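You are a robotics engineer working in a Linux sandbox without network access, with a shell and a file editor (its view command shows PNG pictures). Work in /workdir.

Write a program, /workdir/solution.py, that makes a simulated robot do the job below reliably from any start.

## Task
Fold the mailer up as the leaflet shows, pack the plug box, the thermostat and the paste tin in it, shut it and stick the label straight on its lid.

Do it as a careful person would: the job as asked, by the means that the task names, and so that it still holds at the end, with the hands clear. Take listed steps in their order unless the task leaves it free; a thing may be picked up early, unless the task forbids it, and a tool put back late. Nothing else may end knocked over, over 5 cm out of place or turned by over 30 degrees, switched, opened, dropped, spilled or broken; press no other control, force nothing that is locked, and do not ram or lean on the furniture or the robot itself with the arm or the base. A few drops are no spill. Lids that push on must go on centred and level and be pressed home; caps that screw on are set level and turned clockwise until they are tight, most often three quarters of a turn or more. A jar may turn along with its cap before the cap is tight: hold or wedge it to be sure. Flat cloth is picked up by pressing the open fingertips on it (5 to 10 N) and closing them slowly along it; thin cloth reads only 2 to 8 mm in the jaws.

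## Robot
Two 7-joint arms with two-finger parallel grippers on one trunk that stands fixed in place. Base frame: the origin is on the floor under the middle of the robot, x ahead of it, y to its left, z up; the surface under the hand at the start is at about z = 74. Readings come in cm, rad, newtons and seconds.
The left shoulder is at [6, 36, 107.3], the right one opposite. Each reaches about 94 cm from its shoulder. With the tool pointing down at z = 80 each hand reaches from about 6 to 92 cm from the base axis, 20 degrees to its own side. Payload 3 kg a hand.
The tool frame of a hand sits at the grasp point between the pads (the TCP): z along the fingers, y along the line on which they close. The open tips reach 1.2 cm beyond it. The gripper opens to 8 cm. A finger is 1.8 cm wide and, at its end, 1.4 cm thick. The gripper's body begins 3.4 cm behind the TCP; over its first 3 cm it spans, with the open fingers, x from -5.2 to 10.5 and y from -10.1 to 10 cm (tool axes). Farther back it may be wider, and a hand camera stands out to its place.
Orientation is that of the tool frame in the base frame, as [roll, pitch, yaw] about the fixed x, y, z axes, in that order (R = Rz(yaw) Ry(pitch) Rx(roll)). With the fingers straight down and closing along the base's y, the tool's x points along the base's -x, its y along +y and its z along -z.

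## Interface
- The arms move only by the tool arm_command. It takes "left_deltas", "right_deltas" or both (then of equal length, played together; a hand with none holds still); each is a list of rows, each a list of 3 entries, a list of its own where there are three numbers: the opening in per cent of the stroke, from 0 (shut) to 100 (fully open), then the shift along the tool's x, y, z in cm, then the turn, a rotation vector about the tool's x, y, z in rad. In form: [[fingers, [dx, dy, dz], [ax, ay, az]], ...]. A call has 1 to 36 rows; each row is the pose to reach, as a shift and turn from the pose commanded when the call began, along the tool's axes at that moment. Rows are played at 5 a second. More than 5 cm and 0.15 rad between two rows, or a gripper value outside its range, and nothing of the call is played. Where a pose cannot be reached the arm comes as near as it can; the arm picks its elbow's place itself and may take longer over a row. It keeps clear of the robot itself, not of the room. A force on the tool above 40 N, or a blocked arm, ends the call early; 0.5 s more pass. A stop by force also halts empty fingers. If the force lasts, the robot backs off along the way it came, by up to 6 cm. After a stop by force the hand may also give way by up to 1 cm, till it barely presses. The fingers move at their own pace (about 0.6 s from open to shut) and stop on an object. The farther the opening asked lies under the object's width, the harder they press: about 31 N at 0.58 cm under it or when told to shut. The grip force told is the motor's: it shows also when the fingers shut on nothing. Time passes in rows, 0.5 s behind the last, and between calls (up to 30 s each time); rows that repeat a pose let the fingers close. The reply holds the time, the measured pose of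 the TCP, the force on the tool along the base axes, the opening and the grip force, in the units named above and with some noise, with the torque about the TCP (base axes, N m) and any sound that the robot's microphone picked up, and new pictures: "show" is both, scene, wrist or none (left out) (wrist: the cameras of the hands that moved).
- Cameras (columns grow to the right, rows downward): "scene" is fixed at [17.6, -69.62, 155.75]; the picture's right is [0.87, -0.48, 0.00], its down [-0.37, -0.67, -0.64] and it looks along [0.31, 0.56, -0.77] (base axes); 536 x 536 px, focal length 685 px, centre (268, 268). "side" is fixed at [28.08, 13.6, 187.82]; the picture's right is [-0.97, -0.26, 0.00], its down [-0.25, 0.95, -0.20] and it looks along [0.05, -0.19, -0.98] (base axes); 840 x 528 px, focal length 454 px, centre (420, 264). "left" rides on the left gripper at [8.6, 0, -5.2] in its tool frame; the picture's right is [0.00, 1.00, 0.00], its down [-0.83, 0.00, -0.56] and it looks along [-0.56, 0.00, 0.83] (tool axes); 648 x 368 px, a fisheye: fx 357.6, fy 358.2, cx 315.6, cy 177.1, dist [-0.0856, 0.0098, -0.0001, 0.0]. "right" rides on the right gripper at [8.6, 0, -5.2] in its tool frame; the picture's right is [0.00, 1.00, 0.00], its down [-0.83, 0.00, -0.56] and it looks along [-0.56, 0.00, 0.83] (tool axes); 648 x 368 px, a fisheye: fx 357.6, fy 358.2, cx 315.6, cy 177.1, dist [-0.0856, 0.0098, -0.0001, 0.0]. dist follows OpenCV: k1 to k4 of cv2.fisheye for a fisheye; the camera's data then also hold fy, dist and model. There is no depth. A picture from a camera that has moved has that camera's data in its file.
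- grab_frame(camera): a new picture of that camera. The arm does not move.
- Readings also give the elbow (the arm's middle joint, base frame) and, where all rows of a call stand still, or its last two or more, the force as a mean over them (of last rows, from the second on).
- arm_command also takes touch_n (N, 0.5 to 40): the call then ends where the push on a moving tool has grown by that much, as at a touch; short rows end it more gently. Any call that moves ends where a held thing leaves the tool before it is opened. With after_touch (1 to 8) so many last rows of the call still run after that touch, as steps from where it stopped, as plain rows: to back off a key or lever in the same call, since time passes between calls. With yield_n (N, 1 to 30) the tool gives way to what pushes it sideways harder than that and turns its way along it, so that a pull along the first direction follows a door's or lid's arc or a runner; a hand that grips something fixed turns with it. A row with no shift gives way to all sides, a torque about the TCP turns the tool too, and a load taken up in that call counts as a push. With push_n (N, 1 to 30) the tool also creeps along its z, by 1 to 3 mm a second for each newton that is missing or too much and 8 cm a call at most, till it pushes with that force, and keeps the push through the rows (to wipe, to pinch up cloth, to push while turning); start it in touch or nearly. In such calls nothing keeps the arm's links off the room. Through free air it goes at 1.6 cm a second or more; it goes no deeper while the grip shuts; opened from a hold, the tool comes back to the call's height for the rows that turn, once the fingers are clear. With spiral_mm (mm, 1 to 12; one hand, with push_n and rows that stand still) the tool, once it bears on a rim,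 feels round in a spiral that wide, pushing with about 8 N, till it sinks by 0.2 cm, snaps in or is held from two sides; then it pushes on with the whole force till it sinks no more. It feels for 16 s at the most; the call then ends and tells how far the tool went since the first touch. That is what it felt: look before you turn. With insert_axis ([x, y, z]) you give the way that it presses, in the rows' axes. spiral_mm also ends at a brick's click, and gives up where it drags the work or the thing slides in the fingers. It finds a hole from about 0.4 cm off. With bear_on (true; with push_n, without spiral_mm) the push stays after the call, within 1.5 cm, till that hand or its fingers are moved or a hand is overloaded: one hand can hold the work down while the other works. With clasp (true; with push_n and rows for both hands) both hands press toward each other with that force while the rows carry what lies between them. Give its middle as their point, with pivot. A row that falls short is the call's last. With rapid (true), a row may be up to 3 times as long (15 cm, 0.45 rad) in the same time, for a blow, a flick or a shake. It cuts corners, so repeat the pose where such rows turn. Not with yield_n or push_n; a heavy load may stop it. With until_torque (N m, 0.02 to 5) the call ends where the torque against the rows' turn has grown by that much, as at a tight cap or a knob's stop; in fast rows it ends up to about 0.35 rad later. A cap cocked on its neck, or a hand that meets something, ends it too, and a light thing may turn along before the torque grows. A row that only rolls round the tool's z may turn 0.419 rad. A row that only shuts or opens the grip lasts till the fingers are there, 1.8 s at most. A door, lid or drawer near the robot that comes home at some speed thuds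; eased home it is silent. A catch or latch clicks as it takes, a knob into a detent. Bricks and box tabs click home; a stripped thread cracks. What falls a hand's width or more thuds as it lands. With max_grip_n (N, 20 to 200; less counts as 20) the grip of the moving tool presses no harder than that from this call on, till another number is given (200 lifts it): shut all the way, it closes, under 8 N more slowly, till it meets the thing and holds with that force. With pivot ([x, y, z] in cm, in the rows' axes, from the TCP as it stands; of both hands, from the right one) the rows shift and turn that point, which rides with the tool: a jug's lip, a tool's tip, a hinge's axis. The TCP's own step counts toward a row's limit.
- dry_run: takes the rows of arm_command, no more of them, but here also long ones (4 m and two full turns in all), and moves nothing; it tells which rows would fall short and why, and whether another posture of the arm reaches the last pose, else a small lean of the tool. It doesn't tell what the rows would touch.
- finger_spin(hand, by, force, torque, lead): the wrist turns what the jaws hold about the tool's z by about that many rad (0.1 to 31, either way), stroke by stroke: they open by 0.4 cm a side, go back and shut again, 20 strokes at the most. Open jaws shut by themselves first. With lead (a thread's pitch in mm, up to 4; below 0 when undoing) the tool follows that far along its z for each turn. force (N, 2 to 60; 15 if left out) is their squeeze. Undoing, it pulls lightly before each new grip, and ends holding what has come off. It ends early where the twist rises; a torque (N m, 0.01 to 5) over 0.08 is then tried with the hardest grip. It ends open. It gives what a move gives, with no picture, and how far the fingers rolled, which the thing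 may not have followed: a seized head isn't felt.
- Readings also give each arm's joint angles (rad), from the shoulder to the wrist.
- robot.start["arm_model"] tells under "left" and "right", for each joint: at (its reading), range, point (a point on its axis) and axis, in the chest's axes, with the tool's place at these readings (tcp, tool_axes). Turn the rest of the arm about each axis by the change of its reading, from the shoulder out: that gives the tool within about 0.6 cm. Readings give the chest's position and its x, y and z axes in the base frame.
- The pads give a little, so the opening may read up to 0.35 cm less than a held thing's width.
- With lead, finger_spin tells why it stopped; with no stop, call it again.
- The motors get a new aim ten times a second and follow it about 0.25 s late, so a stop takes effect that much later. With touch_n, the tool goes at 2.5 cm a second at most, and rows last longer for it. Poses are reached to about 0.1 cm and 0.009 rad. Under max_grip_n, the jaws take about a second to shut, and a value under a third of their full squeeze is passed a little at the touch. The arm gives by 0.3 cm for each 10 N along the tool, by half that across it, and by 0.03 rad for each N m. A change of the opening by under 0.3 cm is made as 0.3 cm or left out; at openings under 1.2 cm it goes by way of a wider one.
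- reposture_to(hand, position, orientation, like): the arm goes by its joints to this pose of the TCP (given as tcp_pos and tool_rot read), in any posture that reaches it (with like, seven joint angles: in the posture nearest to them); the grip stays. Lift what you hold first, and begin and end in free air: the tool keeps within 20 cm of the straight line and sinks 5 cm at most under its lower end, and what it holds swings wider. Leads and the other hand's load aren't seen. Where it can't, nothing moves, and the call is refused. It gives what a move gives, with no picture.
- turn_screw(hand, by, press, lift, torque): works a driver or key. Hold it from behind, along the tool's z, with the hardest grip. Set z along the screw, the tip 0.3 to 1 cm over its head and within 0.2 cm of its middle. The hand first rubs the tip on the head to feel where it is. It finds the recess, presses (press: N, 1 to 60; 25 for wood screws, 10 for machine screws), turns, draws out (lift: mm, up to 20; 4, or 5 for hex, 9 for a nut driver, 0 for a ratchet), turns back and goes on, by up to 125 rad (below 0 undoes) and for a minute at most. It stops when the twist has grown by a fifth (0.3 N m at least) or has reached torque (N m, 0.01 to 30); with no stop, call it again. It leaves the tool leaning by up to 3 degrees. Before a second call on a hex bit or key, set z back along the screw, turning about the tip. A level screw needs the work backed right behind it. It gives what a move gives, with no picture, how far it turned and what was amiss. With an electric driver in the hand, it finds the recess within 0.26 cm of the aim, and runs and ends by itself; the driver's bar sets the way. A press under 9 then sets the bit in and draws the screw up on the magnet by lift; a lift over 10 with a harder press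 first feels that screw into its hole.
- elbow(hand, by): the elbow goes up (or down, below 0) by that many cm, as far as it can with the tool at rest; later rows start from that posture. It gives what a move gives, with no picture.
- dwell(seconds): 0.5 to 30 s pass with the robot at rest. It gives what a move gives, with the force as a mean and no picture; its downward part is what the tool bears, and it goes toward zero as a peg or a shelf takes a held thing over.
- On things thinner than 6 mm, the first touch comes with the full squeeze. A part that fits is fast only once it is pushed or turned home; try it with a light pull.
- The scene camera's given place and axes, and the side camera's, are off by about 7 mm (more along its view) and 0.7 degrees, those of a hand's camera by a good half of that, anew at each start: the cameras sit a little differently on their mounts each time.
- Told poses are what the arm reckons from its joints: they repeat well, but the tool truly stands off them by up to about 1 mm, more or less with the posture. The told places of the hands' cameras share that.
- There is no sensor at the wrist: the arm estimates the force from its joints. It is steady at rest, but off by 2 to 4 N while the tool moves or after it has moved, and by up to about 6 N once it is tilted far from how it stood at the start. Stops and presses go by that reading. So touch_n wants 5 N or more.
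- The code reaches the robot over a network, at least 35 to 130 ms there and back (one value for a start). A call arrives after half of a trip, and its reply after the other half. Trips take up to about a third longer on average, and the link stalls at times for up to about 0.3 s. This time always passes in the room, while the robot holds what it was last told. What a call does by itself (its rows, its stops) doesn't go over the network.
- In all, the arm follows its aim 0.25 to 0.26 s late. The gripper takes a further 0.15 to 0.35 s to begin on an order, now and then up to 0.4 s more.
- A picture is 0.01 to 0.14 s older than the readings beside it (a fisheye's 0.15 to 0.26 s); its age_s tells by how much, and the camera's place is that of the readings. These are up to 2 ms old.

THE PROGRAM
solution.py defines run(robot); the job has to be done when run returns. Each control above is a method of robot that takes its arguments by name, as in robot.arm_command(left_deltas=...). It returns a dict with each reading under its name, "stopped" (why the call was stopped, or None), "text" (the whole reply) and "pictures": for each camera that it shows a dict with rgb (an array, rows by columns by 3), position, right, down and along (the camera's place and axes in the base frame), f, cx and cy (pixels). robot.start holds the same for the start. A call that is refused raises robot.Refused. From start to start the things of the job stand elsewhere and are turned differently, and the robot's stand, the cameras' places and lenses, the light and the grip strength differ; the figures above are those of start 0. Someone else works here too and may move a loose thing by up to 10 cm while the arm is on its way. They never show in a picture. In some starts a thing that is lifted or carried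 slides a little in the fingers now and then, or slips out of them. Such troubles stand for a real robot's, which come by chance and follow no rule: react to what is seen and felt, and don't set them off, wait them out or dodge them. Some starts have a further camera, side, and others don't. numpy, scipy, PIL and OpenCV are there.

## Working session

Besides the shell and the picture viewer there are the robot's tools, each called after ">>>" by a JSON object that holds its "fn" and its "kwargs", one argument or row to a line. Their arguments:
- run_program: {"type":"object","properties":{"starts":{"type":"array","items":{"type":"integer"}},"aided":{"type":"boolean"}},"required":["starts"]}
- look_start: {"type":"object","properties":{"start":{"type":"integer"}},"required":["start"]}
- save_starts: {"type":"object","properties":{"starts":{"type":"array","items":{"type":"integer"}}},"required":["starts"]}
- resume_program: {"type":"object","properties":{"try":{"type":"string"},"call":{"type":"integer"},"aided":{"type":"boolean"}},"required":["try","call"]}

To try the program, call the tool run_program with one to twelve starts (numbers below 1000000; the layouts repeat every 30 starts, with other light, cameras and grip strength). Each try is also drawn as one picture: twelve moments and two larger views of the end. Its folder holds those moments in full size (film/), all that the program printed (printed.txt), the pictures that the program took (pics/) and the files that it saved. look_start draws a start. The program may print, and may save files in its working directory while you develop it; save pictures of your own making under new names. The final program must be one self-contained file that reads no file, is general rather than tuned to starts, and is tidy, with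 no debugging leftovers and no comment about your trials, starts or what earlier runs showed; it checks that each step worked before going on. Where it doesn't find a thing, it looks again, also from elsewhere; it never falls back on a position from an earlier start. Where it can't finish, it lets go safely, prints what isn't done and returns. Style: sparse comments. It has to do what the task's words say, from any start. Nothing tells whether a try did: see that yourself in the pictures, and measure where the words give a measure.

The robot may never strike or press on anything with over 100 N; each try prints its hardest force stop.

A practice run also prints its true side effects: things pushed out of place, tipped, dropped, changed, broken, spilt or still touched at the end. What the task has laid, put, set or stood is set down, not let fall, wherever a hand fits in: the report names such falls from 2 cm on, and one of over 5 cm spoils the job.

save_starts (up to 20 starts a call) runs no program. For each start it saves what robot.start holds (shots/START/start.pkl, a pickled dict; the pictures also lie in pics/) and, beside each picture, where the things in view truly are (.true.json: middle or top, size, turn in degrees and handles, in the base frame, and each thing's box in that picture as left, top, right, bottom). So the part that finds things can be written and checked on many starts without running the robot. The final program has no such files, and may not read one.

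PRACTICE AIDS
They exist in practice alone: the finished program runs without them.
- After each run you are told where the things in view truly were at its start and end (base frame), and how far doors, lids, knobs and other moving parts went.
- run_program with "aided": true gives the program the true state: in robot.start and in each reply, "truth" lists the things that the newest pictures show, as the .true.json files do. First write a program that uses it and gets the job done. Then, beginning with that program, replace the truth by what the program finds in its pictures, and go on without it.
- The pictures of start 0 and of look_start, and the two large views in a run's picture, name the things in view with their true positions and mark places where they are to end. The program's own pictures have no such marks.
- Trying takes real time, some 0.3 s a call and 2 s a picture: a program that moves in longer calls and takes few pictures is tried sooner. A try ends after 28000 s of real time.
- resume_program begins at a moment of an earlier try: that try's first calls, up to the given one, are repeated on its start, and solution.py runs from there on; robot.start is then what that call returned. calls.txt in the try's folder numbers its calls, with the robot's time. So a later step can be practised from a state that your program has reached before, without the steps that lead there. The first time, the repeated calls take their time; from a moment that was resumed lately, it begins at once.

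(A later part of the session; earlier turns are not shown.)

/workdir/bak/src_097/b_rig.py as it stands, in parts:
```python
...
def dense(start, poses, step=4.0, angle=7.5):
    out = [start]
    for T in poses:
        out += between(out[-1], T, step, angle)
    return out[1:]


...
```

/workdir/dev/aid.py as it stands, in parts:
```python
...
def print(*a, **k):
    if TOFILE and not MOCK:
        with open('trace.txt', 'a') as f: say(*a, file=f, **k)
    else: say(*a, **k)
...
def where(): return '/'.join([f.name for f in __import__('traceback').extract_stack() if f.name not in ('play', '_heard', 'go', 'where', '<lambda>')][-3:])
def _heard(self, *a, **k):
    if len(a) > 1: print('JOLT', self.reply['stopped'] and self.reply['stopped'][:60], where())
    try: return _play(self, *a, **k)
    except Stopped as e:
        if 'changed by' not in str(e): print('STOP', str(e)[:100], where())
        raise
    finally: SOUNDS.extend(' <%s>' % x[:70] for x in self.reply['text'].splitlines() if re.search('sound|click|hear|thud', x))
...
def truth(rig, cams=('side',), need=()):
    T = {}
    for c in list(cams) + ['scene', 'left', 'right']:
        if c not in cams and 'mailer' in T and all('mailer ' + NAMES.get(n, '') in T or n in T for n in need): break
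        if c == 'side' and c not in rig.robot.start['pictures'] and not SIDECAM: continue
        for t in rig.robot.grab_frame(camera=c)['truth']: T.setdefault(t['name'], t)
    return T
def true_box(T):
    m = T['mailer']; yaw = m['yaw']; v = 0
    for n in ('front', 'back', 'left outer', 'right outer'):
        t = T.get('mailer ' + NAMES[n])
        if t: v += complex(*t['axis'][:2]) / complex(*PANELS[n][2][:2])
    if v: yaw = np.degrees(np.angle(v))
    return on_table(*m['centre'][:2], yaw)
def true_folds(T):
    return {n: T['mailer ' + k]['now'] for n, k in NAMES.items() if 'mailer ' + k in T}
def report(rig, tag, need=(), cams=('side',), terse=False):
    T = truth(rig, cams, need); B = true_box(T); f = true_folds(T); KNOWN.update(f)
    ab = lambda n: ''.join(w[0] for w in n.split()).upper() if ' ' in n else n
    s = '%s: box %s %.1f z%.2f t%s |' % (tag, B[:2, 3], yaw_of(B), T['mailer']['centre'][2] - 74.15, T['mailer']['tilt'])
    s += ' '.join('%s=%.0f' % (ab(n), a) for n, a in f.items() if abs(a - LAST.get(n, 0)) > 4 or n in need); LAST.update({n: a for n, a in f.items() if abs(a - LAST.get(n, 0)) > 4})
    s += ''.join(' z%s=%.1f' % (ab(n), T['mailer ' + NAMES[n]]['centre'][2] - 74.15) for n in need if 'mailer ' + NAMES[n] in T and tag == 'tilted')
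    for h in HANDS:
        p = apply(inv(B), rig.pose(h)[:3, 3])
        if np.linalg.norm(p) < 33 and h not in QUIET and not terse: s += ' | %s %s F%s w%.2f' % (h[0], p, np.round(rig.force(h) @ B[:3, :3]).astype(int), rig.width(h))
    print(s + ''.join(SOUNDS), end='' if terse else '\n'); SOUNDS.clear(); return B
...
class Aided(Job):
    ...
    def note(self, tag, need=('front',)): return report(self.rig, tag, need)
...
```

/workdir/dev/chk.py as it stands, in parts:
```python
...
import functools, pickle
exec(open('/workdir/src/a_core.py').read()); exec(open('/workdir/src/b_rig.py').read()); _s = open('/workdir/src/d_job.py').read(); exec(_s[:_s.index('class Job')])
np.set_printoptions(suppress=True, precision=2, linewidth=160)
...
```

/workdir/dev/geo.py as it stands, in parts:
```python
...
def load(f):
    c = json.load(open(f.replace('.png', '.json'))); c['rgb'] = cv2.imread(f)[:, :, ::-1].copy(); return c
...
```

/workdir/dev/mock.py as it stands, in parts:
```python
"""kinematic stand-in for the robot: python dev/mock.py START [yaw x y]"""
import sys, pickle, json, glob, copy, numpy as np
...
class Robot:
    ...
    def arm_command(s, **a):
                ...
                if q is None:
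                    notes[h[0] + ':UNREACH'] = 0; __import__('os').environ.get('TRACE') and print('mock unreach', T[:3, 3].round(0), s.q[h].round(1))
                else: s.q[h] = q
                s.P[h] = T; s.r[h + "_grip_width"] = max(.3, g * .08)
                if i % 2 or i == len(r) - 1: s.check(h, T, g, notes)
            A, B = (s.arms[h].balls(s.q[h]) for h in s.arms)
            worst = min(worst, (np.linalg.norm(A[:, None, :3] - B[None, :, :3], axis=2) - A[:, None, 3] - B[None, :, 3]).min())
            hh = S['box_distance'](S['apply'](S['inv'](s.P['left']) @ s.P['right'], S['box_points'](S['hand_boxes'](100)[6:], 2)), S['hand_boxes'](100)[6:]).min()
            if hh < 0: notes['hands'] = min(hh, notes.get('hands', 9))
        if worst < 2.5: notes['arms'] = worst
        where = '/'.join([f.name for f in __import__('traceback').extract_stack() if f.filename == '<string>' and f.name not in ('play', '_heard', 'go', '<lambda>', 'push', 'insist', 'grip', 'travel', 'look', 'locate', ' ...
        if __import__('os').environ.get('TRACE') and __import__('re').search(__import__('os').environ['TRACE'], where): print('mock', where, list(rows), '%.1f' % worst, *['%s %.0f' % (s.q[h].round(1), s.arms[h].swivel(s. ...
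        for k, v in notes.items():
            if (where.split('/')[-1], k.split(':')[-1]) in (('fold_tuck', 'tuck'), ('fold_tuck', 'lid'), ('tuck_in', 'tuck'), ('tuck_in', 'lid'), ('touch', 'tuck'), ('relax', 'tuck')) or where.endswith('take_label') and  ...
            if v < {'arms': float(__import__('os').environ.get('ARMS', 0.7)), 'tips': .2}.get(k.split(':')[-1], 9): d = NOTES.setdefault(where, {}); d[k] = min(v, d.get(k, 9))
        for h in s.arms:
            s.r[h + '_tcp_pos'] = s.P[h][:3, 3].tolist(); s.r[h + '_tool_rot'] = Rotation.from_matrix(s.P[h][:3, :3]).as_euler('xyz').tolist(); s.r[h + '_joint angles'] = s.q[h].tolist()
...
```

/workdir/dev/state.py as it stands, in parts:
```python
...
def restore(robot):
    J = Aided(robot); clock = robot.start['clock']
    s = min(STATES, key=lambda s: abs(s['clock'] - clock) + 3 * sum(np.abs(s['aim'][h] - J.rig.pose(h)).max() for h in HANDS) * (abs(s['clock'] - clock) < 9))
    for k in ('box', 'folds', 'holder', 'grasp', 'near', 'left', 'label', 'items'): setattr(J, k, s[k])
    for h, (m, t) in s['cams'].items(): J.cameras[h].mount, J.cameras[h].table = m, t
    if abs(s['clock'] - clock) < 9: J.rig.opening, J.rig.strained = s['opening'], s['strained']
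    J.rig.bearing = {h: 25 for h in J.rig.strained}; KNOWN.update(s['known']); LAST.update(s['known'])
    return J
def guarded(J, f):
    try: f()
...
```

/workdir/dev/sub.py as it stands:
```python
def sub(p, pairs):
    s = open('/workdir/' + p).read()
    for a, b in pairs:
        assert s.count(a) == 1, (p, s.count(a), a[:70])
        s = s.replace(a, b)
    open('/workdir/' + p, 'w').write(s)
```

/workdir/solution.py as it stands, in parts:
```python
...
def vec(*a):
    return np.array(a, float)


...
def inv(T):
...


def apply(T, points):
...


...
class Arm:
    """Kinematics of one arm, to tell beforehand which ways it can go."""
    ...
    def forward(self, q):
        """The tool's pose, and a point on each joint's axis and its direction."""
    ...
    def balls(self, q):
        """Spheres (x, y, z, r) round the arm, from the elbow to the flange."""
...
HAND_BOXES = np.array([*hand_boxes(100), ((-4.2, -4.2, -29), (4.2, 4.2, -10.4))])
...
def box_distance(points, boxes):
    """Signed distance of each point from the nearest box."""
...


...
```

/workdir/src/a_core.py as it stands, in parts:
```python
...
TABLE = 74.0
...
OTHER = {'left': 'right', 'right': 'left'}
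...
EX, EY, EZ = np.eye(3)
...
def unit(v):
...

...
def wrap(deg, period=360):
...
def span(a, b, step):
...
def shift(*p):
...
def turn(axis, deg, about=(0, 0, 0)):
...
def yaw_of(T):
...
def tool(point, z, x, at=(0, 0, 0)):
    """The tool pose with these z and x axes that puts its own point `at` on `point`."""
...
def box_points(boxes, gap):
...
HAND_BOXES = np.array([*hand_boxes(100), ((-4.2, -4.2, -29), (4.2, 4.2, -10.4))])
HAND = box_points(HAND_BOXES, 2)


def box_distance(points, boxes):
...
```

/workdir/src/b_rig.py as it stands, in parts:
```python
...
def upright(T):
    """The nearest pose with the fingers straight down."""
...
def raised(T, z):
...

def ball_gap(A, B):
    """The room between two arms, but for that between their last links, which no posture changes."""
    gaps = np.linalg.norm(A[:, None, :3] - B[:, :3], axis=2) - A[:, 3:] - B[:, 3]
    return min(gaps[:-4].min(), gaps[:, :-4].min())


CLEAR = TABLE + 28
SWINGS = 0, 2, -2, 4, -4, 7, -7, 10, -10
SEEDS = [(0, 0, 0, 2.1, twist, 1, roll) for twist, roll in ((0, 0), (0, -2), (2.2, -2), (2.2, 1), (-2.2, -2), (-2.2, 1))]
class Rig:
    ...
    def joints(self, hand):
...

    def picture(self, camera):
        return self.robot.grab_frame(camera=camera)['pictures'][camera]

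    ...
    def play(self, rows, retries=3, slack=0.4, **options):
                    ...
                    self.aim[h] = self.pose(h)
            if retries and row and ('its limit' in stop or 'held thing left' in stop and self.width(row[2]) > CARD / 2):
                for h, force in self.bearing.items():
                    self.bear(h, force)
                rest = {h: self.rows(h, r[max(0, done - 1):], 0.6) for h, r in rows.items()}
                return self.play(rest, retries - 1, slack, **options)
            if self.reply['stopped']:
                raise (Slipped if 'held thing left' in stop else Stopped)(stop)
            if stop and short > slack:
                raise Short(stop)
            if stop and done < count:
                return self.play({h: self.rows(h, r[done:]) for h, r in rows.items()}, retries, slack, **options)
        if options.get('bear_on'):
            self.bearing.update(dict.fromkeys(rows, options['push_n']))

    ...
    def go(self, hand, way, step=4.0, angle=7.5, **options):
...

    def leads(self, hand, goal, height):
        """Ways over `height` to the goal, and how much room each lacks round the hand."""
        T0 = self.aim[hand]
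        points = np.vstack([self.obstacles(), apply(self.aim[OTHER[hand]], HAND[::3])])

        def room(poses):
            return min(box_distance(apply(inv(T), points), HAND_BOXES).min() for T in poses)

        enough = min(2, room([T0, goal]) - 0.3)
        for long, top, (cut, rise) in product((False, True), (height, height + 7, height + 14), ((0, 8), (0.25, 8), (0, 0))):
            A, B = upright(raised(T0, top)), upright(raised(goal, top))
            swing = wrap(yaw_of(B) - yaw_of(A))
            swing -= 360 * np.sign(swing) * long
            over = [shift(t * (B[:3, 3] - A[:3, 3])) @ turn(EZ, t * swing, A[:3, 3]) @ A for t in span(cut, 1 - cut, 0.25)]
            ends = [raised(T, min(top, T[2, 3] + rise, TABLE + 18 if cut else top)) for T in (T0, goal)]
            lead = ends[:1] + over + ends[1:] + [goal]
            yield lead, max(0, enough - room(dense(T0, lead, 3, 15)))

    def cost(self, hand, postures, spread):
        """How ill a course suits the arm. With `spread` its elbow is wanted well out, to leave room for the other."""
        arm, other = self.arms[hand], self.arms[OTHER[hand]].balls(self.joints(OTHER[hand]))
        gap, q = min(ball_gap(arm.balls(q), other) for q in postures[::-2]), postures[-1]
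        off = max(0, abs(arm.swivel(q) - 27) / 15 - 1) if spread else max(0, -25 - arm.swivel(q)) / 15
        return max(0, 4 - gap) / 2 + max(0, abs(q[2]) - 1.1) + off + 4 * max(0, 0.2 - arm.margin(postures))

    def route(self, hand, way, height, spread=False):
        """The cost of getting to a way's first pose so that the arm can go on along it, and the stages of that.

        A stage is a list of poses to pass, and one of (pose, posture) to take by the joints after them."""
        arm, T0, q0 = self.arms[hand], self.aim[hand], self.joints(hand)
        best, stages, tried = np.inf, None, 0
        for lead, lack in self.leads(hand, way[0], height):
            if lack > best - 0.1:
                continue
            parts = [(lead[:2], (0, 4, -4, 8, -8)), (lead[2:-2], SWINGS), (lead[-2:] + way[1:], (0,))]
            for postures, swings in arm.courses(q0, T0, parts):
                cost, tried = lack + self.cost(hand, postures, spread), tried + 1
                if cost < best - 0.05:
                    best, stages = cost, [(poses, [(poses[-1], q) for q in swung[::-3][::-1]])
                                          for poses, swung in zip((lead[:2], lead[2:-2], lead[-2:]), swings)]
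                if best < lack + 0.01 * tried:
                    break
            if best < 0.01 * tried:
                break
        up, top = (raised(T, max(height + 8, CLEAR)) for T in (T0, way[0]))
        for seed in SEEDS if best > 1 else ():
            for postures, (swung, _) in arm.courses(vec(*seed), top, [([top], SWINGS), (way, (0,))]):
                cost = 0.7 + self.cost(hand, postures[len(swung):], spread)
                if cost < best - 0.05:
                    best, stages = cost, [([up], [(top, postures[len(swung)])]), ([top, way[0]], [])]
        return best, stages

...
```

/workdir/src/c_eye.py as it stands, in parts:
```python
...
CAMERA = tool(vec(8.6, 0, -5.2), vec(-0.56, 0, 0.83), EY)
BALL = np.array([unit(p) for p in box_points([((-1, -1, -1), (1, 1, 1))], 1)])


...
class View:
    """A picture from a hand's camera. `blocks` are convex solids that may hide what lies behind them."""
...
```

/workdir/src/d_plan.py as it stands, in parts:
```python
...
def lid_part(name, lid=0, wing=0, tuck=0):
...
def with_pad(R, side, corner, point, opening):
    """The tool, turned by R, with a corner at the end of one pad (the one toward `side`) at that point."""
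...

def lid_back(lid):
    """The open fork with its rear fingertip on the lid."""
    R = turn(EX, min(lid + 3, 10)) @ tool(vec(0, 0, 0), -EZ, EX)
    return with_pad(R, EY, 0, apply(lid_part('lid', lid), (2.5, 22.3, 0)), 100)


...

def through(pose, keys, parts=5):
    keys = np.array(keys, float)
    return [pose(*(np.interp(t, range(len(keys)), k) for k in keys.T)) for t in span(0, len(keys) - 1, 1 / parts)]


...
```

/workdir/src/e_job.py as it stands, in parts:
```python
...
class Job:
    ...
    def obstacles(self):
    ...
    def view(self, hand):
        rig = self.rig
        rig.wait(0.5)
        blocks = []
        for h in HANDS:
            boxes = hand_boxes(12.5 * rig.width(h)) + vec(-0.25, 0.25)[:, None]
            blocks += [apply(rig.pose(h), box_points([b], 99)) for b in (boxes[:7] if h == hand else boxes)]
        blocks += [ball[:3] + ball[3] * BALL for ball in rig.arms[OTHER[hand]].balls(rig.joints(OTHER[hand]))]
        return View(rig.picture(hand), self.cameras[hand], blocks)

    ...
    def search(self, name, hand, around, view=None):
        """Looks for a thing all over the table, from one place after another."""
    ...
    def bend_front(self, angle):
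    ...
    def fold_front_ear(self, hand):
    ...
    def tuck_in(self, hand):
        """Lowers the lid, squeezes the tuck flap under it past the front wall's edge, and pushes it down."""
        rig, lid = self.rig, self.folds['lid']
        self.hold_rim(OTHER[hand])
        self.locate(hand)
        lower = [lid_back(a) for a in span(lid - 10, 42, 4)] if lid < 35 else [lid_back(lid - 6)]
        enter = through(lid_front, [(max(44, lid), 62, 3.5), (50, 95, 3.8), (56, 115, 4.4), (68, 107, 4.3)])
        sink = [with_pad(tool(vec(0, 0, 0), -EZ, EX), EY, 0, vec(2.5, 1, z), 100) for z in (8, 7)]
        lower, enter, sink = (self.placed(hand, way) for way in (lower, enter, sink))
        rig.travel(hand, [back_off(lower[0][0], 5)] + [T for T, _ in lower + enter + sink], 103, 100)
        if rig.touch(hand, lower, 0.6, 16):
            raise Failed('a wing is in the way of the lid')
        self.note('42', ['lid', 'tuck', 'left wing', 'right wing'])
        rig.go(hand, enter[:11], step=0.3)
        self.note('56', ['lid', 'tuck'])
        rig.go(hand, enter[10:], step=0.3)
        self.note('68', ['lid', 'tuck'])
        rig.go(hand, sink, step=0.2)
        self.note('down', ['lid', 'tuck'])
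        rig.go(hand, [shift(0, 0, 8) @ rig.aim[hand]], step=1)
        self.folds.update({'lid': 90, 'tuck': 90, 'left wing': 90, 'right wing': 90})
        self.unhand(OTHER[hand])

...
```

```bash
cd /workdir; tail -5 runs/108_start30/trace.txt | cut -c1-250; tail -12 runs/108_start30/calls.txt | cut -c1-220; echo; tail -6 runs/108_start32/trace.txt | cut -c1-250; tail -12 runs/108_start32/calls.txt | cut -c1-220; tail -8 runs/108_start33/trace.txt | cut -c1-200; ls runs/108_start30; grep -h -c . runs/108_*/trace.txt; grep -E '>>|JOLT|STOP|VISION|route' runs/108_*/trace.txt | grep -v tuck_in | cut -c6-150
```

```text
L24: box [46.4 11.5] -87.7 z-0.05 t0 |   moved -0.1 -0.1 -0.2 err -0.09 -0.01 -0.2 share 0.99 see_lid
  seen lid 90 true 92
>> lid seen 90
>> grips left [1.3  0.93 1.95]
  route reach_label l 0.7 
689 1230.2 s arm_command
690 1231.3 s dwell
691 1231.4 s grab_frame
692 1234.9 s arm_command
693 1248.4 s arm_command
694 1249.5 s reposture_to
695 1251.0 s reposture_to
696 1253.3 s arm_command
697 1253.5 s grab_frame
698 1253.6 s grab_frame
699 1253.8 s grab_frame
700 1253.9 s grab_frame

L3: box [49.9 22.2] -90.0 z0.05 t0 |LBE=80   moved -0.1 -0.2 -0.0 err -0.07 -0.22 -0.3 share 0.99 fold
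  seen left back ear 80 true 80
L4: box [49.9 22.2] -90.0 z0.05 t0 |LO=26   moved -0.1 -0.2 -0.3 err -0.04 -0.26 -0.4 share 0.96 fold
  seen left outer 28 true 26
L5: box [49.7 22.1] -90.6 z0.05 t0 |front=82   moved -0.1 -0.1 0.2 err -0.13 -0.16 -0.2 share 0.98 fold_up
end: box [49.7 22.1] -90.6 z0.05 t0 |front=89 | l [-7.44 -6.26  6.14] F[ 0 -3 -2] w0.26 | r [14.07 -6.51 20.71] F[0 1 0] w0.00
290 500.0 s arm_command
291 501.6 s arm_command
292 505.4 s arm_command
293 506.4 s dwell
294 506.5 s grab_frame
295 506.8 s grab_frame
296 506.8 s grab_frame
297 506.9 s grab_frame
298 507.0 s grab_frame
299 508.4 s arm_command
300 512.2 s arm_command
301 512.3 s grab_frame
free [-0.14 -0.55 -0.2 ] yaw -0.7 tilt 2 [-0.4  0. ] 0.0 2.03
  route rest l 0.7 F
L25 [46.65 16.43] -89.90459058017045 0.8791208791208791
>> stuck 0.74 [ 2.07 -0.25] 1.9
pressed [-0.07 -0.61 -0.2 ] yaw -1.1 tilt 2 [-0.4  0. ] 0.0 2.03
L26 [46.71 16.4 ] -89.8515146909433 0.9225352112676056
  seen lid 90 true 92
>> lid seen 90
calls.txt
film
film.png
log.pkl
pics
printed.txt
resume.pkl
solution.py
trace.txt
66
56
18
72
82
55
59
56
108_start30/trace.txt:  route hover l 1.0 
108_start30/trace.txt:JOLT stopped in row 33 (right hand): the force on the tool passed fold_up/lay_out/drag
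108_start30/trace.txt:  route rest r 0.7 F
108_start30/trace.txt:  route roll_side r 1.2 
108_start30/trace.txt:  route roll_side l 1.0 
108_start30/trace.txt:>> missed plug box upright True
108_start30/trace.txt:>> item plug box moved [-0.18 -7.32] score 0.65
108_start30/trace.txt:>> lid seen 90
108_start30/trace.txt:>> lid seen 90
108_start30/trace.txt:>> grips left [1.3  0.93 1.95]
108_start30/trace.txt:  route reach_label l 0.7 
108_start31/trace.txt:>> missed plug box upright True
108_start31/trace.txt:>> item plug box moved [ 7.89 -1.67] score 0.66
108_start31/trace.txt:  route rest l 0.7 F
108_start32/trace.txt:  route rest l 0.7 F
108_start32/trace.txt:  route rest l 0.7 F
108_start33/trace.txt:  route roll_side r 1.1 
108_start33/trace.txt:  route roll_side l 0.9 
108_start33/trace.txt:  route hold_box l 0.8 
108_start33/trace.txt:>> lid seen 90
108_start33/trace.txt:>> lid seen 90
108_start33/trace.txt:>> grips left [2.58 1.16 1.93 1.04]
108_start33/trace.txt:  route rest l 0.7 F
108_start33/trace.txt:>> stuck 0.74 [ 2.07 -0.25] 1.9
108_start33/trace.txt:>> lid seen 90
108_start36/trace.txt:>> missed paste tin upright True
108_start36/trace.txt:>> item paste tin moved [5.89 1.07] score 0.85
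108_start36/trace.txt:JOLT stopped in row 2 (left hand): the force on the tool passed i take_front/unhand/relax
108_start36/trace.txt:  route rest r 0.7 F
108_start36/trace.txt:JOLT None roll_side/latch_side/grip
108_start36/trace.txt:>> lid seen 54
108_start36/trace.txt:>> lid seen 54
108_start36/trace.txt:>> lid seen 56
108_start37/trace.txt:JOLT stopped in row 2 (left hand): the force on the tool passed i take_front/unhand/relax
108_start37/trace.txt:  route rest l 0.7 F
108_start38/trace.txt:JOLT None set_front/pinch_card/grip
108_start38/trace.txt:  route rest r 0.7 F
108_start38/trace.txt:  route look l 0.9 
108_start44/trace.txt:JOLT stopped in row 2 (left hand): the force on the tool passed i rest/travel/relax
108_start44/trace.txt:  route roll_side l 0.9 
108_start44/trace.txt:  route take_panel l 0.7 
```

```bash
cd /workdir; cat > dev/r3.py <<'EOF'

def run(robot):
    J = restore(robot); _ac = robot.arm_command
    class W:
        def __getattr__(s, k): return getattr(robot, k)
        def arm_command(s, **a):
            r = _ac(**a); print(len(next(iter(a.values()))), 'rows:', r['text'][:900]); return r
    J.rig.robot = W()
    guarded(J, lambda: (J.bend_front(90), J.fold_front_ear('right')))
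EOF
./rs r3 108_start32:5
```

```text
108_start32 call 293 clock 506.4
```

>>> {"fn": "resume_program", "kwargs": {
  "try": "108_start32",
  "call": 293,
  "aided": true
}}

```text
start 32: the program ran to its end; ended at 514 s after 4 calls; force stops 1, the hardest at 40 N; side effects: order box front is still touched; picture: runs/109_start32/film.png
truly, at the start (base frame, cm): mailer middle [62.6, 11.7, 74.1], turned 85.0 degrees; plug box middle [47.5, 53.0, 74.9], turned -22.0 degrees; mailer inside top [62.2, 11.7, 74.3], turned 85.0 degrees; thermostat middle [52.0, 32.0, 76.2], turned -85.0 degrees; paste tin middle [42.0, 33.6, 75.2], turned -35.0 degrees; label middle [47.5, -23.5, 81.5], turned -109.0 degrees; mailer left lid wing middle [43.1, 2.6, 74.1], turned to 0.0 degrees (shut 90.0, open 0.0); mailer left back ear middle [52.4, 0.7, 74.1], turned to 0.0 degrees (shut 90.0, open 0.0); label feeder middle [49.9, -24.4, 77.7], turned -109.0 degrees; mailer right lid wing middle [44.8, 23.8, 74.1], turned to 0.0 degrees (shut 90.0, open 0.0); mailer right back ear middle [54.3, 24.1, 74.1], turned to 0.0 degrees (shut 90.0, open 0.0); mailer lid middle [44.0, 13.2, 74.1], turned to -0.0 degrees (shut 90.0, open 0.0); mailer left inner wall middle [61.0, -8.0, 74.1], turned to 0.0 degrees (shut 90.0, open 0.0); mailer tuck flap middle [35.2, 13.9, 74.1], turned to -0.0 degrees (shut 90.0, open 0.0); mailer left wall top middle [61.3, -4.5, 74.1], turned to 0.0 degrees (shut 90.0, open 0.0); mailer left outer wall middle [61.6, -0.9, 74.1], turned to 0.0 degrees (shut 90.0, open 0.0)
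truly, at the end (base frame, cm): mailer middle [49.7, 21.7, 74.2], turned -90.0 degrees; plug box middle [47.2, 65.0, 74.9], turned 0.0 degrees; mailer inside top [50.1, 21.7, 74.3], turned -90.0 degrees; thermostat middle [64.1, 65.0, 76.2], turned -85.0 degrees; paste tin middle [57.2, 65.0, 75.2], turned -35.0 degrees; label middle [47.5, -23.5, 81.5], turned -109.0 degrees; mailer left front ear middle [46.3, 31.1, 77.3], turned to 82.9 degrees (shut 90.0, open 0.0); mailer front wall middle [43.5, 21.8, 77.4], turned to 89.4 degrees (shut 90.0, open 0.0); mailer left outer wall middle [49.8, 34.0, 75.5], turned to 24.8 degrees (shut 90.0, open 0.0); mailer left wall top middle [49.8, 37.3, 77.0], turned to 1.2 degrees (shut 90.0, open 0.0); mailer left inner wall middle [49.8, 40.4, 78.7], turned to 1.3 degrees (shut 90.0, open 0.0); mailer left back ear middle [59.0, 31.2, 76.9], turned to 79.6 degrees (shut 90.0, open 0.0); mailer right front ear middle [43.4, 10.0, 77.3], turned to -0.2 degrees (shut 90.0, open 0.0); mailer back wall middle [59.1, 21.7, 74.2], turned to 0.0 degrees (shut 90.0, open 0.0); mailer right outer wall middle [49.6, 9.1, 74.2], turned to 0.1 degrees (shut 90.0, open 0.0); mailer right wall top middle [49.6, 5.5, 74.2], turned to 0.3 degrees (shut 90.0, open 0.0)
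truly, parts that move: mailer left lid wing turns from 90 (shut) to 0 (open) degrees: 0 at the start, 0 to 1.2 on the way, 1.1 at the end; mailer left back ear turns from 90 (shut) to 0 (open) degrees: 0 at the start, 0 to 138.1 on the way, 79.6 at the end; mailer right lid wing turns from 90 (shut) to 0 (open) degrees: 0 at the start, 0 to 0.2 on the way, 0.2 at the end; mailer right back ear turns from 90 (shut) to 0 (open) degrees: 0 at the start, 0 to 0.4 on the way, 0.3 at the end; mailer lid turns from 90 (shut) to 0 (open) degrees: -0 at the start, -0 to 0.1 on the way, 0.1 at the end; mailer left inner wall turns from 90 (shut) to 0 (open) degrees: 0 at the start, 0 to 7.5 on the way, 1.3 at the end; mailer tuck flap turns from 90 (shut) to 0 (open) degrees: -0 at the start, -0 to 0.1 on the way, 0.1 at the end; mailer left wall top turns from 90 (shut) to 0 (open) degrees: 0 at the start, 0 to 8.3 on the way, 1.2 at the end
8]
right_tcp_pos: [52.57, 4.55, 106.89]
right_tool_rot: [-3.131, 0.005, -1.558]
right_wrist_force: [1.2, 0.0, -0.3]
right_torque: [-0.28, 0.02, -0.18]
right_grip_width: 2.38
right_grasp_force: 0.1
right_joint angles: [0.147, 0.248, 0.623, 1.808, -0.164, 1.124, -0.759]
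right_elbow: [19.41, -29.1, 136.3]
left joints allow a turn about the tool's z of: [2.967, -4.189]
chest position: [0.01, 0.01, 107.29]
chest axes: [[1.0, 0.0, 0.0], [0.0, 1.0, 0.0], [0.0, 0.0, 1.0]]
stops so far: 1, the hardest at 40 N
2 rows: clock: 510.3
left_tcp_pos: [43.5, 29.57, 80.08]
left_tool_rot: [3.133, 0.176, 1.562]
left_wrist_force: [-1.6, 0.1, -2.4]
left_mean force: [-1.74, 0.07, -2.29]
left_torque: [-0.23, -0.18, 0.04]
left_grip_width: 0.26
left_grasp_force: 22.2
left_joint angles: [-0.202, 0.197, 0.391, 2.758, 0.543, 0.19, -1.93]
left_elbow: [20.01, 35.7, 136.8]
right_tcp_pos: [52.58, 4.55, 106.89]
right_tool_rot: [-3.131, 0.005, -1.558]
right_wrist_force: [1.3, 0.0, -0.4]
right_mean force: [1.25, 0.02, -0.38]
right_torque: [-0.26, 0.03, -0.18]
right_grip_width: 2.38
right_grasp_force: 0.2
right_joint angles: [0.147, 0.25, 0.623, 1.808, -0.164, 1.124, -0.759]
right_elbow: [19.41, -29.1, 136.3]
left joints allow a turn about the tool's z of: [2.967, -4.189]
chest position: [0.01, 0.01, 107.29]
chest axes: [[1.0, 0.0, 0.0], [0.0, 1.0, 0.0], [0.0, 0.0, 1.0]]
stops so far: 1, the hardest at 40 N
23 rows: clock: 514.2
left_tcp_pos: [43.49, 29.57, 80.08]
left_tool_rot: [3.133, 0.176, 1.564]
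left_wrist_force: [-2.9, 1.0, -1.7]
left_torque: [-0.35, -0.19, 0.0]
left_grip_width: 0.26
left_grasp_force: 22.1
left_joint angles: [-0.202, 0.197, 0.389, 2.758, 0.541, 0.19, -1.929]
left_elbow: [20.01, 35.7, 136.8]
right_tcp_pos: [43.27, 8.06, 94.93]
right_tool_rot: [-3.14, 0.002, -2.84]
right_wrist_force: [1.1, -0.2, 0.7]
right_torque: [-0.08, -0.12, 0.17]
right_grip_width: 0.0
right_grasp_force: 17.4
right_joint angles: [0.386, 0.267, 0.497, 2.093, -0.178, 0.82, 0.689]
right_elbow: [18.72, -26.6, 135.91]
right hand out of reach, approached as far as the arm can: row 16 (row 16: the arm would meet the other arm; short by 1.4 cm and 0.122 rad)
right joints allow a turn about the tool's z of: [1.047, -4.363]
chest position: [0.01, 0.01, 107.29]
chest axes: [[1.0, 0.0, 0.0], [0.0, 1.0, 0.0], [0.0, 0.0, 
FAILED the right arm cannot reach there ['fold_front_ear', 'travel']
end: box [49.7 21.7] -90.6 z0.05 t0 |front=89 | l [-7.81 -6.29  6.08] F[-1 -3 -2] w0.26 | r [13.7  -6.29 20.93] F[0 1 1] w0.00
```

```bash
cd /workdir; cat > /tmp/g.py <<'EOF'
import sys, pickle, numpy as np
S = {}; exec(open('/workdir/solution.py').read(), S); globals().update(S)
start = pickle.load(open('/workdir/runs/108_start32/resume.pkl', 'rb')); L, R = Arm(start, 'left'), Arm(start, 'right')
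ql = vec(-0.202, 0.197, 0.389, 2.758, 0.541, 0.19, -1.929); qr = vec(0.386, 0.267, 0.497, 2.093, -0.178, 0.82, 0.689)
A, B = L.balls(ql), R.balls(qr); g = np.linalg.norm(A[:, None, :3] - B[:, :3], axis=2) - A[:, 3:] - B[:, 3]
print(g.min(), np.unravel_index(g.argmin(), g.shape)); print(A.round(1)); TL, TR = L.forward(ql)[0], R.forward(qr)[0]
print('right hand to left balls', (box_distance(apply(inv(TR), A[:, :3]), HAND_BOXES) - A[:, 3]).round(1))
print('left hand to right balls', (box_distance(apply(inv(TL), B[:, :3]), HAND_BOXES) - B[:, 3]).round(1))
EOF
python /tmp/g.py; grep -n "would meet\|out of reach" -r runs/*/printed.txt runs/*/trace.txt | cut -c1-260 | head
```

```text
7.024548677931101 (np.int64(8), np.int64(11))
[[ 20.   35.7 136.8   8.5]
 [ 13.   35.8 122.    8. ]
 [ 35.1  30.2 100.9   6.2]
 [ 31.4  32.4 120.5   6.2]
 [ 30.3  33.  126.3   6.2]
 [ 29.2  33.7 132.2   6.2]
 [ 28.1  34.3 138.    6.2]
 [ 37.6  23.3 102.2   5. ]
 [ 36.5  23.6 109.1   5. ]
 [ 34.7  25.7 115.7   5. ]
 [ 32.8  28.7 121.1   5. ]
 [ 43.4  31.9  92.8   5. ]
 [ 43.3  32.6  96.8   5. ]
 [ 43.3  33.3 100.7   5. ]
 [ 43.3  34.  104.7   5. ]]
right hand to left balls [24.8 27.1  7.3 16.3 17.4 19.7 23.   1.1  2.7  8.9 13.6  9.6  9.3  9.6 10.3]
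left hand to right balls [57.7 60.5 24.3 41.2 46.6 52.2 57.9 22.4 28.3 35.  41.2 16.9 17.6 18.4 19.9]
runs/012_start15/printed.txt:14:["right hand out of reach, approached as far as the arm can: row 5 (row 5: the arm would meet the robot's body; short by 0.0 cm and 0.0 rad)"]
runs/022_start15/printed.txt:24:    raise Stopped(self.reply['stopped'] or 'a pose was out of reach')
runs/022_start15/printed.txt:25:<run_path>.Stopped: a pose was out of reach
runs/023_start15/printed.txt:6:pad 0 5 a pose was out of reach
runs/023_start15/printed.txt:7:pad 0 12 a pose was out of reach
runs/023_start15/printed.txt:16:    raise Stopped(self.reply['stopped'] or 'a pose was out of reach')
runs/023_start15/printed.txt:17:<run_path>.Stopped: a pose was out of reach
runs/023_start15/printed.txt:33:    raise Stopped(self.reply['stopped'] or 'a pose was out of reach')
runs/023_start15/printed.txt:34:<run_path>.Stopped: a pose was out of reach
runs/031_start15/printed.txt:2:into other 0.4s ['left hand would fall short'] left hand would fall short: row 1, 2 (row 1: the arm would meet the other arm; short by 6.6 cm and 0.209 rad; no clear posture reaches the last pose from here; it does with the tool 
```

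```bash
cd /workdir; python - <<'EOF'
exec(open('dev/sub.py').read())
s = open('src/d_plan.py').read()
a = s.index("def lid_back("); b = s.index("def through(")
s = s[:a] + '''def on_lid(lid, behind):
    return apply(lid_part('lid', lid), (2.5, 24.63 - behind, 0))


def lid_back(lid, behind):
    """The open fork with its rear fingertip on the lid, that far behind the tuck flap's crease."""
    return with_pad(turn(EX, -19) @ tool(vec(0, 0, 0), -EZ, EX), EY, 0, on_lid(lid, behind), 100)


def lid_front(lid, tuck, behind, ahead):
    """The fork astride that crease, with one fingertip on the lid and one on the tuck flap."""
    across = on_lid(lid, behind) - apply(lid_part('tuck', lid, tuck=tuck), (2.5, 24.63 + ahead, 0))
    R = tool(vec(0, 0, 0), np.cross(across, EX), EX)
    return with_pad(R, EY, 0, on_lid(lid, behind), min(100, 12.5 * np.linalg.norm(across)))


TUCK_IN = [(45, 62, 5, 3.9), (49, 90, 5.2, 3.9), (55, 113, 5.4, 3.9), (61, 114, 5.9, 3.8), (71, 103, 6.8, 3.3)]


''' + s[b:]
open('src/d_plan.py', 'w').write(s)
sub('src/e_job.py', [("""        lower = [lid_back(a) for a in span(lid - 10, 42, 4)] if lid < 35 else [lid_back(lid - 6)]
        enter = through(lid_front, [(max(44, lid), 62, 3.5), (50, 95, 3.8), (56, 115, 4.4), (68, 107, 4.3)])
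""", """        lower = through(lid_back, [(min(lid - 8, 36), 2.3), (38, 2.3), (45, 5)], 8)
        enter = through(lid_front, TUCK_IN)
"""), ("""        rig.go(hand, enter[:11], step=0.3)
        self.note('56', ['lid', 'tuck'])
        rig.go(hand, enter[10:], step=0.3)
        self.note('68', ['lid', 'tuck'])
""", """        rig.go(hand, enter[:6], step=0.3, angle=2, max_grip_n=200)
        self.note('49', ['lid', 'tuck', 'back'])
        rig.go(hand, enter[5:11], step=0.3, angle=2)
        self.note('55', ['lid', 'tuck', 'back'])
        rig.go(hand, enter[10:16], step=0.3, angle=2)
        self.note('61', ['lid', 'tuck', 'back'])
        rig.go(hand, enter[15:], step=0.3, angle=2)
        self.note('71', ['lid', 'tuck', 'back'])
"""), ("self.note('42', ['lid', 'tuck', 'left wing', 'right wing'])", "self.note('45', ['lid', 'tuck', 'back'])"),
("""        blocks += [ball[:3] + ball[3] * BALL for ball in rig.arms[OTHER[hand]].balls(rig.joints(OTHER[hand]))]
        return View(rig.picture(hand), self.cameras[hand], blocks)""", """        return View(rig.picture(hand), self.cameras[hand], blocks + rig.solids(OTHER[hand]))""")])
sub('src/c_eye.py', [("BALL = np.array([unit(p) for p in box_points([((-1, -1, -1), (1, 1, 1))], 1)])\n", "")])
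sub('src/a_core.py', [("HAND = box_points(HAND_BOXES, 2)\n", "HAND = box_points(HAND_BOXES, 2)\nBALL = np.array([unit(p) for p in box_points([((-1, -1, -1), (1, 1, 1))], 1)])\n")])
sub('src/b_rig.py', [("""            short = max(map(float, re.findall(r'short by ([\\d.]+) cm', self.reply['text'])), default=None)
            stop = self.reply['stopped'] or ('' if short is None else 'a pose was out of reach')
            row = re.search(r'row (\\d+) \\((\\w+) hand\\)', stop)
            done += min(n, int(row[1])) if row else n
""", """            short = re.search(r'\\(row (\\d+): [^()]*short by ([\\d.]+) cm', self.reply['text'])
            stop = self.reply['stopped'] or ('a pose was out of reach' if short else '')
            row = re.search(r'row (\\d+) \\((\\w+) hand\\)', stop)
            done += min(n, int((row or short)[1])) if row or short else n
"""), ("            if stop and short > slack:", "            if short and float(short[2]) > slack:"),
 ("    def picture(self, camera):", """    def solids(self, hand, margin=0):
        return [ball[:3] + (ball[3] + margin) * BALL for ball in self.arms[hand].balls(self.joints(hand))]

    def picture(self, camera):"""),
 ("points = np.vstack([self.obstacles(), apply(self.aim[OTHER[hand]], HAND[::3])])", "points = np.vstack([self.obstacles(), apply(self.aim[OTHER[hand]], HAND[::3]), *self.solids(OTHER[hand], 1.5)[2:-4]])"),
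 ("""def ball_gap(A, B):
    \"\"\"The room between two arms, but for that between their last links, which no posture changes.\"\"\"
    gaps = np.linalg.norm(A[:, None, :3] - B[:, :3], axis=2) - A[:, 3:] - B[:, 3]
    return min(gaps[:-4].min(), gaps[:, :-4].min())
""", """def arm_gap(A, B, T):
    \"\"\"The room from one arm to the other and its hand at T, but for that between the last links, which no posture changes.\"\"\"
    gaps = np.linalg.norm(A[:, None, :3] - B[:, :3], axis=2) - A[:, 3:] - B[:, 3]
    to_hand = box_distance(apply(inv(T), A[:-4, :3]), HAND_BOXES) - A[:-4, 3]
    return min(gaps[:-4].min(), gaps[:, :-4].min(), to_hand.min())
"""), ("min(ball_gap(arm.balls(q), other) for q in postures[::-2])", "min(arm_gap(arm.balls(q), other, self.aim[OTHER[hand]]) for q in postures[::-2])")])
sub('dev/mock.py', [("            if hh < 0: notes", "            ha = min((S['box_distance'](S['apply'](S['inv'](s.P[h]), X[:-4, :3]), S['HAND_BOXES']) - X[:-4, 3]).min() for h, X in (('left', B), ('right', A)))\n            if ha < 2: notes['handarm'] = min(ha, notes.get('handarm', 9))\n            if hh < 0: notes")])
sub('dev/aid.py', [("    if len(a) > 1: print('JOLT', self.reply['stopped'] and self.reply['stopped'][:60], where())", "    if len(a) > 1: print('JOLT', ''.join(re.findall(r'(?:stopped in|out of reach).*', self.reply['text']))[:150], where())"),
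 ("    T = truth(rig, cams, need); B = true_box(T)", "    T = truth(rig, cams, need)\n    if 'mailer' not in T: print(tag, true_folds(T)); return\n    B = true_box(T)")])
EOF
time W=700 ./all q1 0 2 3 6 14 17
```

```text
0 =45,12 t956 [hover l 1.0] [rest l 0.7F] [roll_side r 1.2] [roll_side l 1.0] [look l 0.7F] [hold_box l 0.7] [look l 0.8] [look l 0.8] [rest l 0.8] [rest l 0.7] 482 c grips left [1.38 0.78] | tuck_in/touch: l:lid -1.3
2 =50,23 t957 [rest l 0.7F] [roll_side l 0.8] [reach_lab l 0.9] [reach_lab l 1.8F] 474 c grips left [4.68 1.08 4.63] | look/travel/take_route: dev 14.8 | tuck_in/touch: l:lid -1.3 | reach_label/take_route: l:UNREACH 0.0 | reach_label/travel/take_route: dev 15.6
3 =45,17 t933 [fold_fron r 0.7F] [roll_side r 1.9] [roll_side l 0.9] [hold_box l 1.1] [reach_lab l 0.9] [rest l 0.7] 462 c grips left [2.82 1.09 2.05] | fold_front_ear/take_route: handarm 1.2 | tuck_in/touch: l:lid -1.3
6 =52,7 t875 [rest l 0.7F] [rest r 0.7F] 422 c grips right [0.96  inf 0.69] | tuck_in/touch: l:lid -1.3
14 =50,22 t881 [fold_fron r 0.7F] [roll_side l 0.9] 422 c grips left [1.31 1.13  inf 1.06] | fold_front_ear/take_route: handarm 1.6 | tuck_in/touch: l:lid -1.3
17 =50,27 t964 [take_fron r 0.8] [rest l 0.7F] [fold_fron r 0.7F] [roll_side l 0.9] 461 c grips left [4.21 1.19 2.03 1.07] | fold_front_ear/take_route: handarm 1.4 | tuck_in/touch: l:lid -1.3
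real	1m53.192s
user	3m17.685s
sys	0m0.398s
```

```bash
cd /workdir; python - <<'EOF'
exec(open('dev/sub.py').read())
s = open('src/b_rig.py').read()
a = s.index("    def leads("); b = s.index("    def cost(")
s = s[:a] + '''    def lacking(self, hand, goal):
        """A measure of how much room the hand lacks at some poses on its way to the goal."""
        other = OTHER[hand]
        points = np.vstack([self.obstacles(), apply(self.aim[other], HAND[::3]), *self.solids(other, 0.8)[2:-4]])

        def room(poses):
            return min(box_distance(apply(inv(T), points), HAND_BOXES).min() for T in poses)

        enough = min(2, room([self.aim[hand], goal]) - 0.3)
        return lambda start, poses: max(0, enough - room(dense(start, poses, 3, 15)))

''' + s[b:]
s = s.replace("CLEAR = TABLE + 28\n", '''def leads(first, last, height):
    """Ways from one pose to another by which the hand rises over that height and turns there upright."""
    for long, top, (cut, rise) in product((False, True), (height, height + 7, height + 14), ((0, 8), (0.25, 8), (0, 0))):
        A, B = upright(raised(first, top)), upright(raised(last, top))
        swing = wrap(yaw_of(B) - yaw_of(A))
        swing -= 360 * np.sign(swing) * long
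        over = [shift(t * (B[:3, 3] - A[:3, 3])) @ turn(EZ, t * swing, A[:3, 3]) @ A for t in span(cut, 1 - cut, 0.25)]
        ends = [raised(T, min(top, T[2, 3] + rise, TABLE + 18 if cut else top)) for T in (first, last)]
        yield ends[:1] + over + ends[1:] + [last]


CLEAR = TABLE + 28
''')
open('src/b_rig.py', 'w').write(s)
sub('src/b_rig.py', [("""        best, stages, tried = np.inf, None, 0
        for lead, lack in self.leads(hand, way[0], height):
""", """        best, stages, tried, lacking = np.inf, None, 0, self.lacking(hand, way[0])
        for lead in leads(T0, way[0], height):
            lack = lacking(T0, lead)
"""), ("""        for seed in SEEDS if best > 1 else ():
""", """        lack = 0.7 + lacking(T0, [up, top, way[0]])
        for seed in SEEDS if best > lack + 0.3 else ():
"""), ("cost = 0.7 + self.cost(", "cost = lack + self.cost(")])
EOF
time W=700 ./all q1 2 3 14 17
```

```text
2 =50,23 t957 [rest l 0.7F] [roll_side l 0.8] [reach_lab l 0.9] [reach_lab l 1.8F] 474 c grips left [4.68 1.08 4.63] | look/travel/take_route: dev 14.8 | tuck_in/touch: l:lid -1.3 | reach_label/take_route: l:UNREACH 0.0 | reach_label/travel/take_route: dev 15.6
3 =45,17 t936 [fold_fron r 1.0] [roll_side r 1.8] [roll_side l 0.9] [hold_box l 1.1] [reach_lab l 0.9] [rest l 0.7] 461 c grips left [2.79 1.09 2.02] | fold_front_ear/take_route: handarm 1.5 | tuck_in/touch: l:lid -1.3
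14 =50,22 t885 [roll_side l 0.9] 424 c grips left [1.29 1.13  inf 1.06] | tuck_in/touch: l:lid -1.3
17 =50,27 t957 [rest l 0.7F] [fold_fron r 0.8] [roll_side l 0.9] 451 c grips left [4.18 1.19 2.02 1.07] | fold_front_ear/take_route: handarm 1.8 | tuck_in/touch: l:lid -1.3
real	1m18.336s
user	2m23.459s
sys	0m0.283s
```

```bash
cd /workdir; ./mk q1
```

```text
(no output)
```

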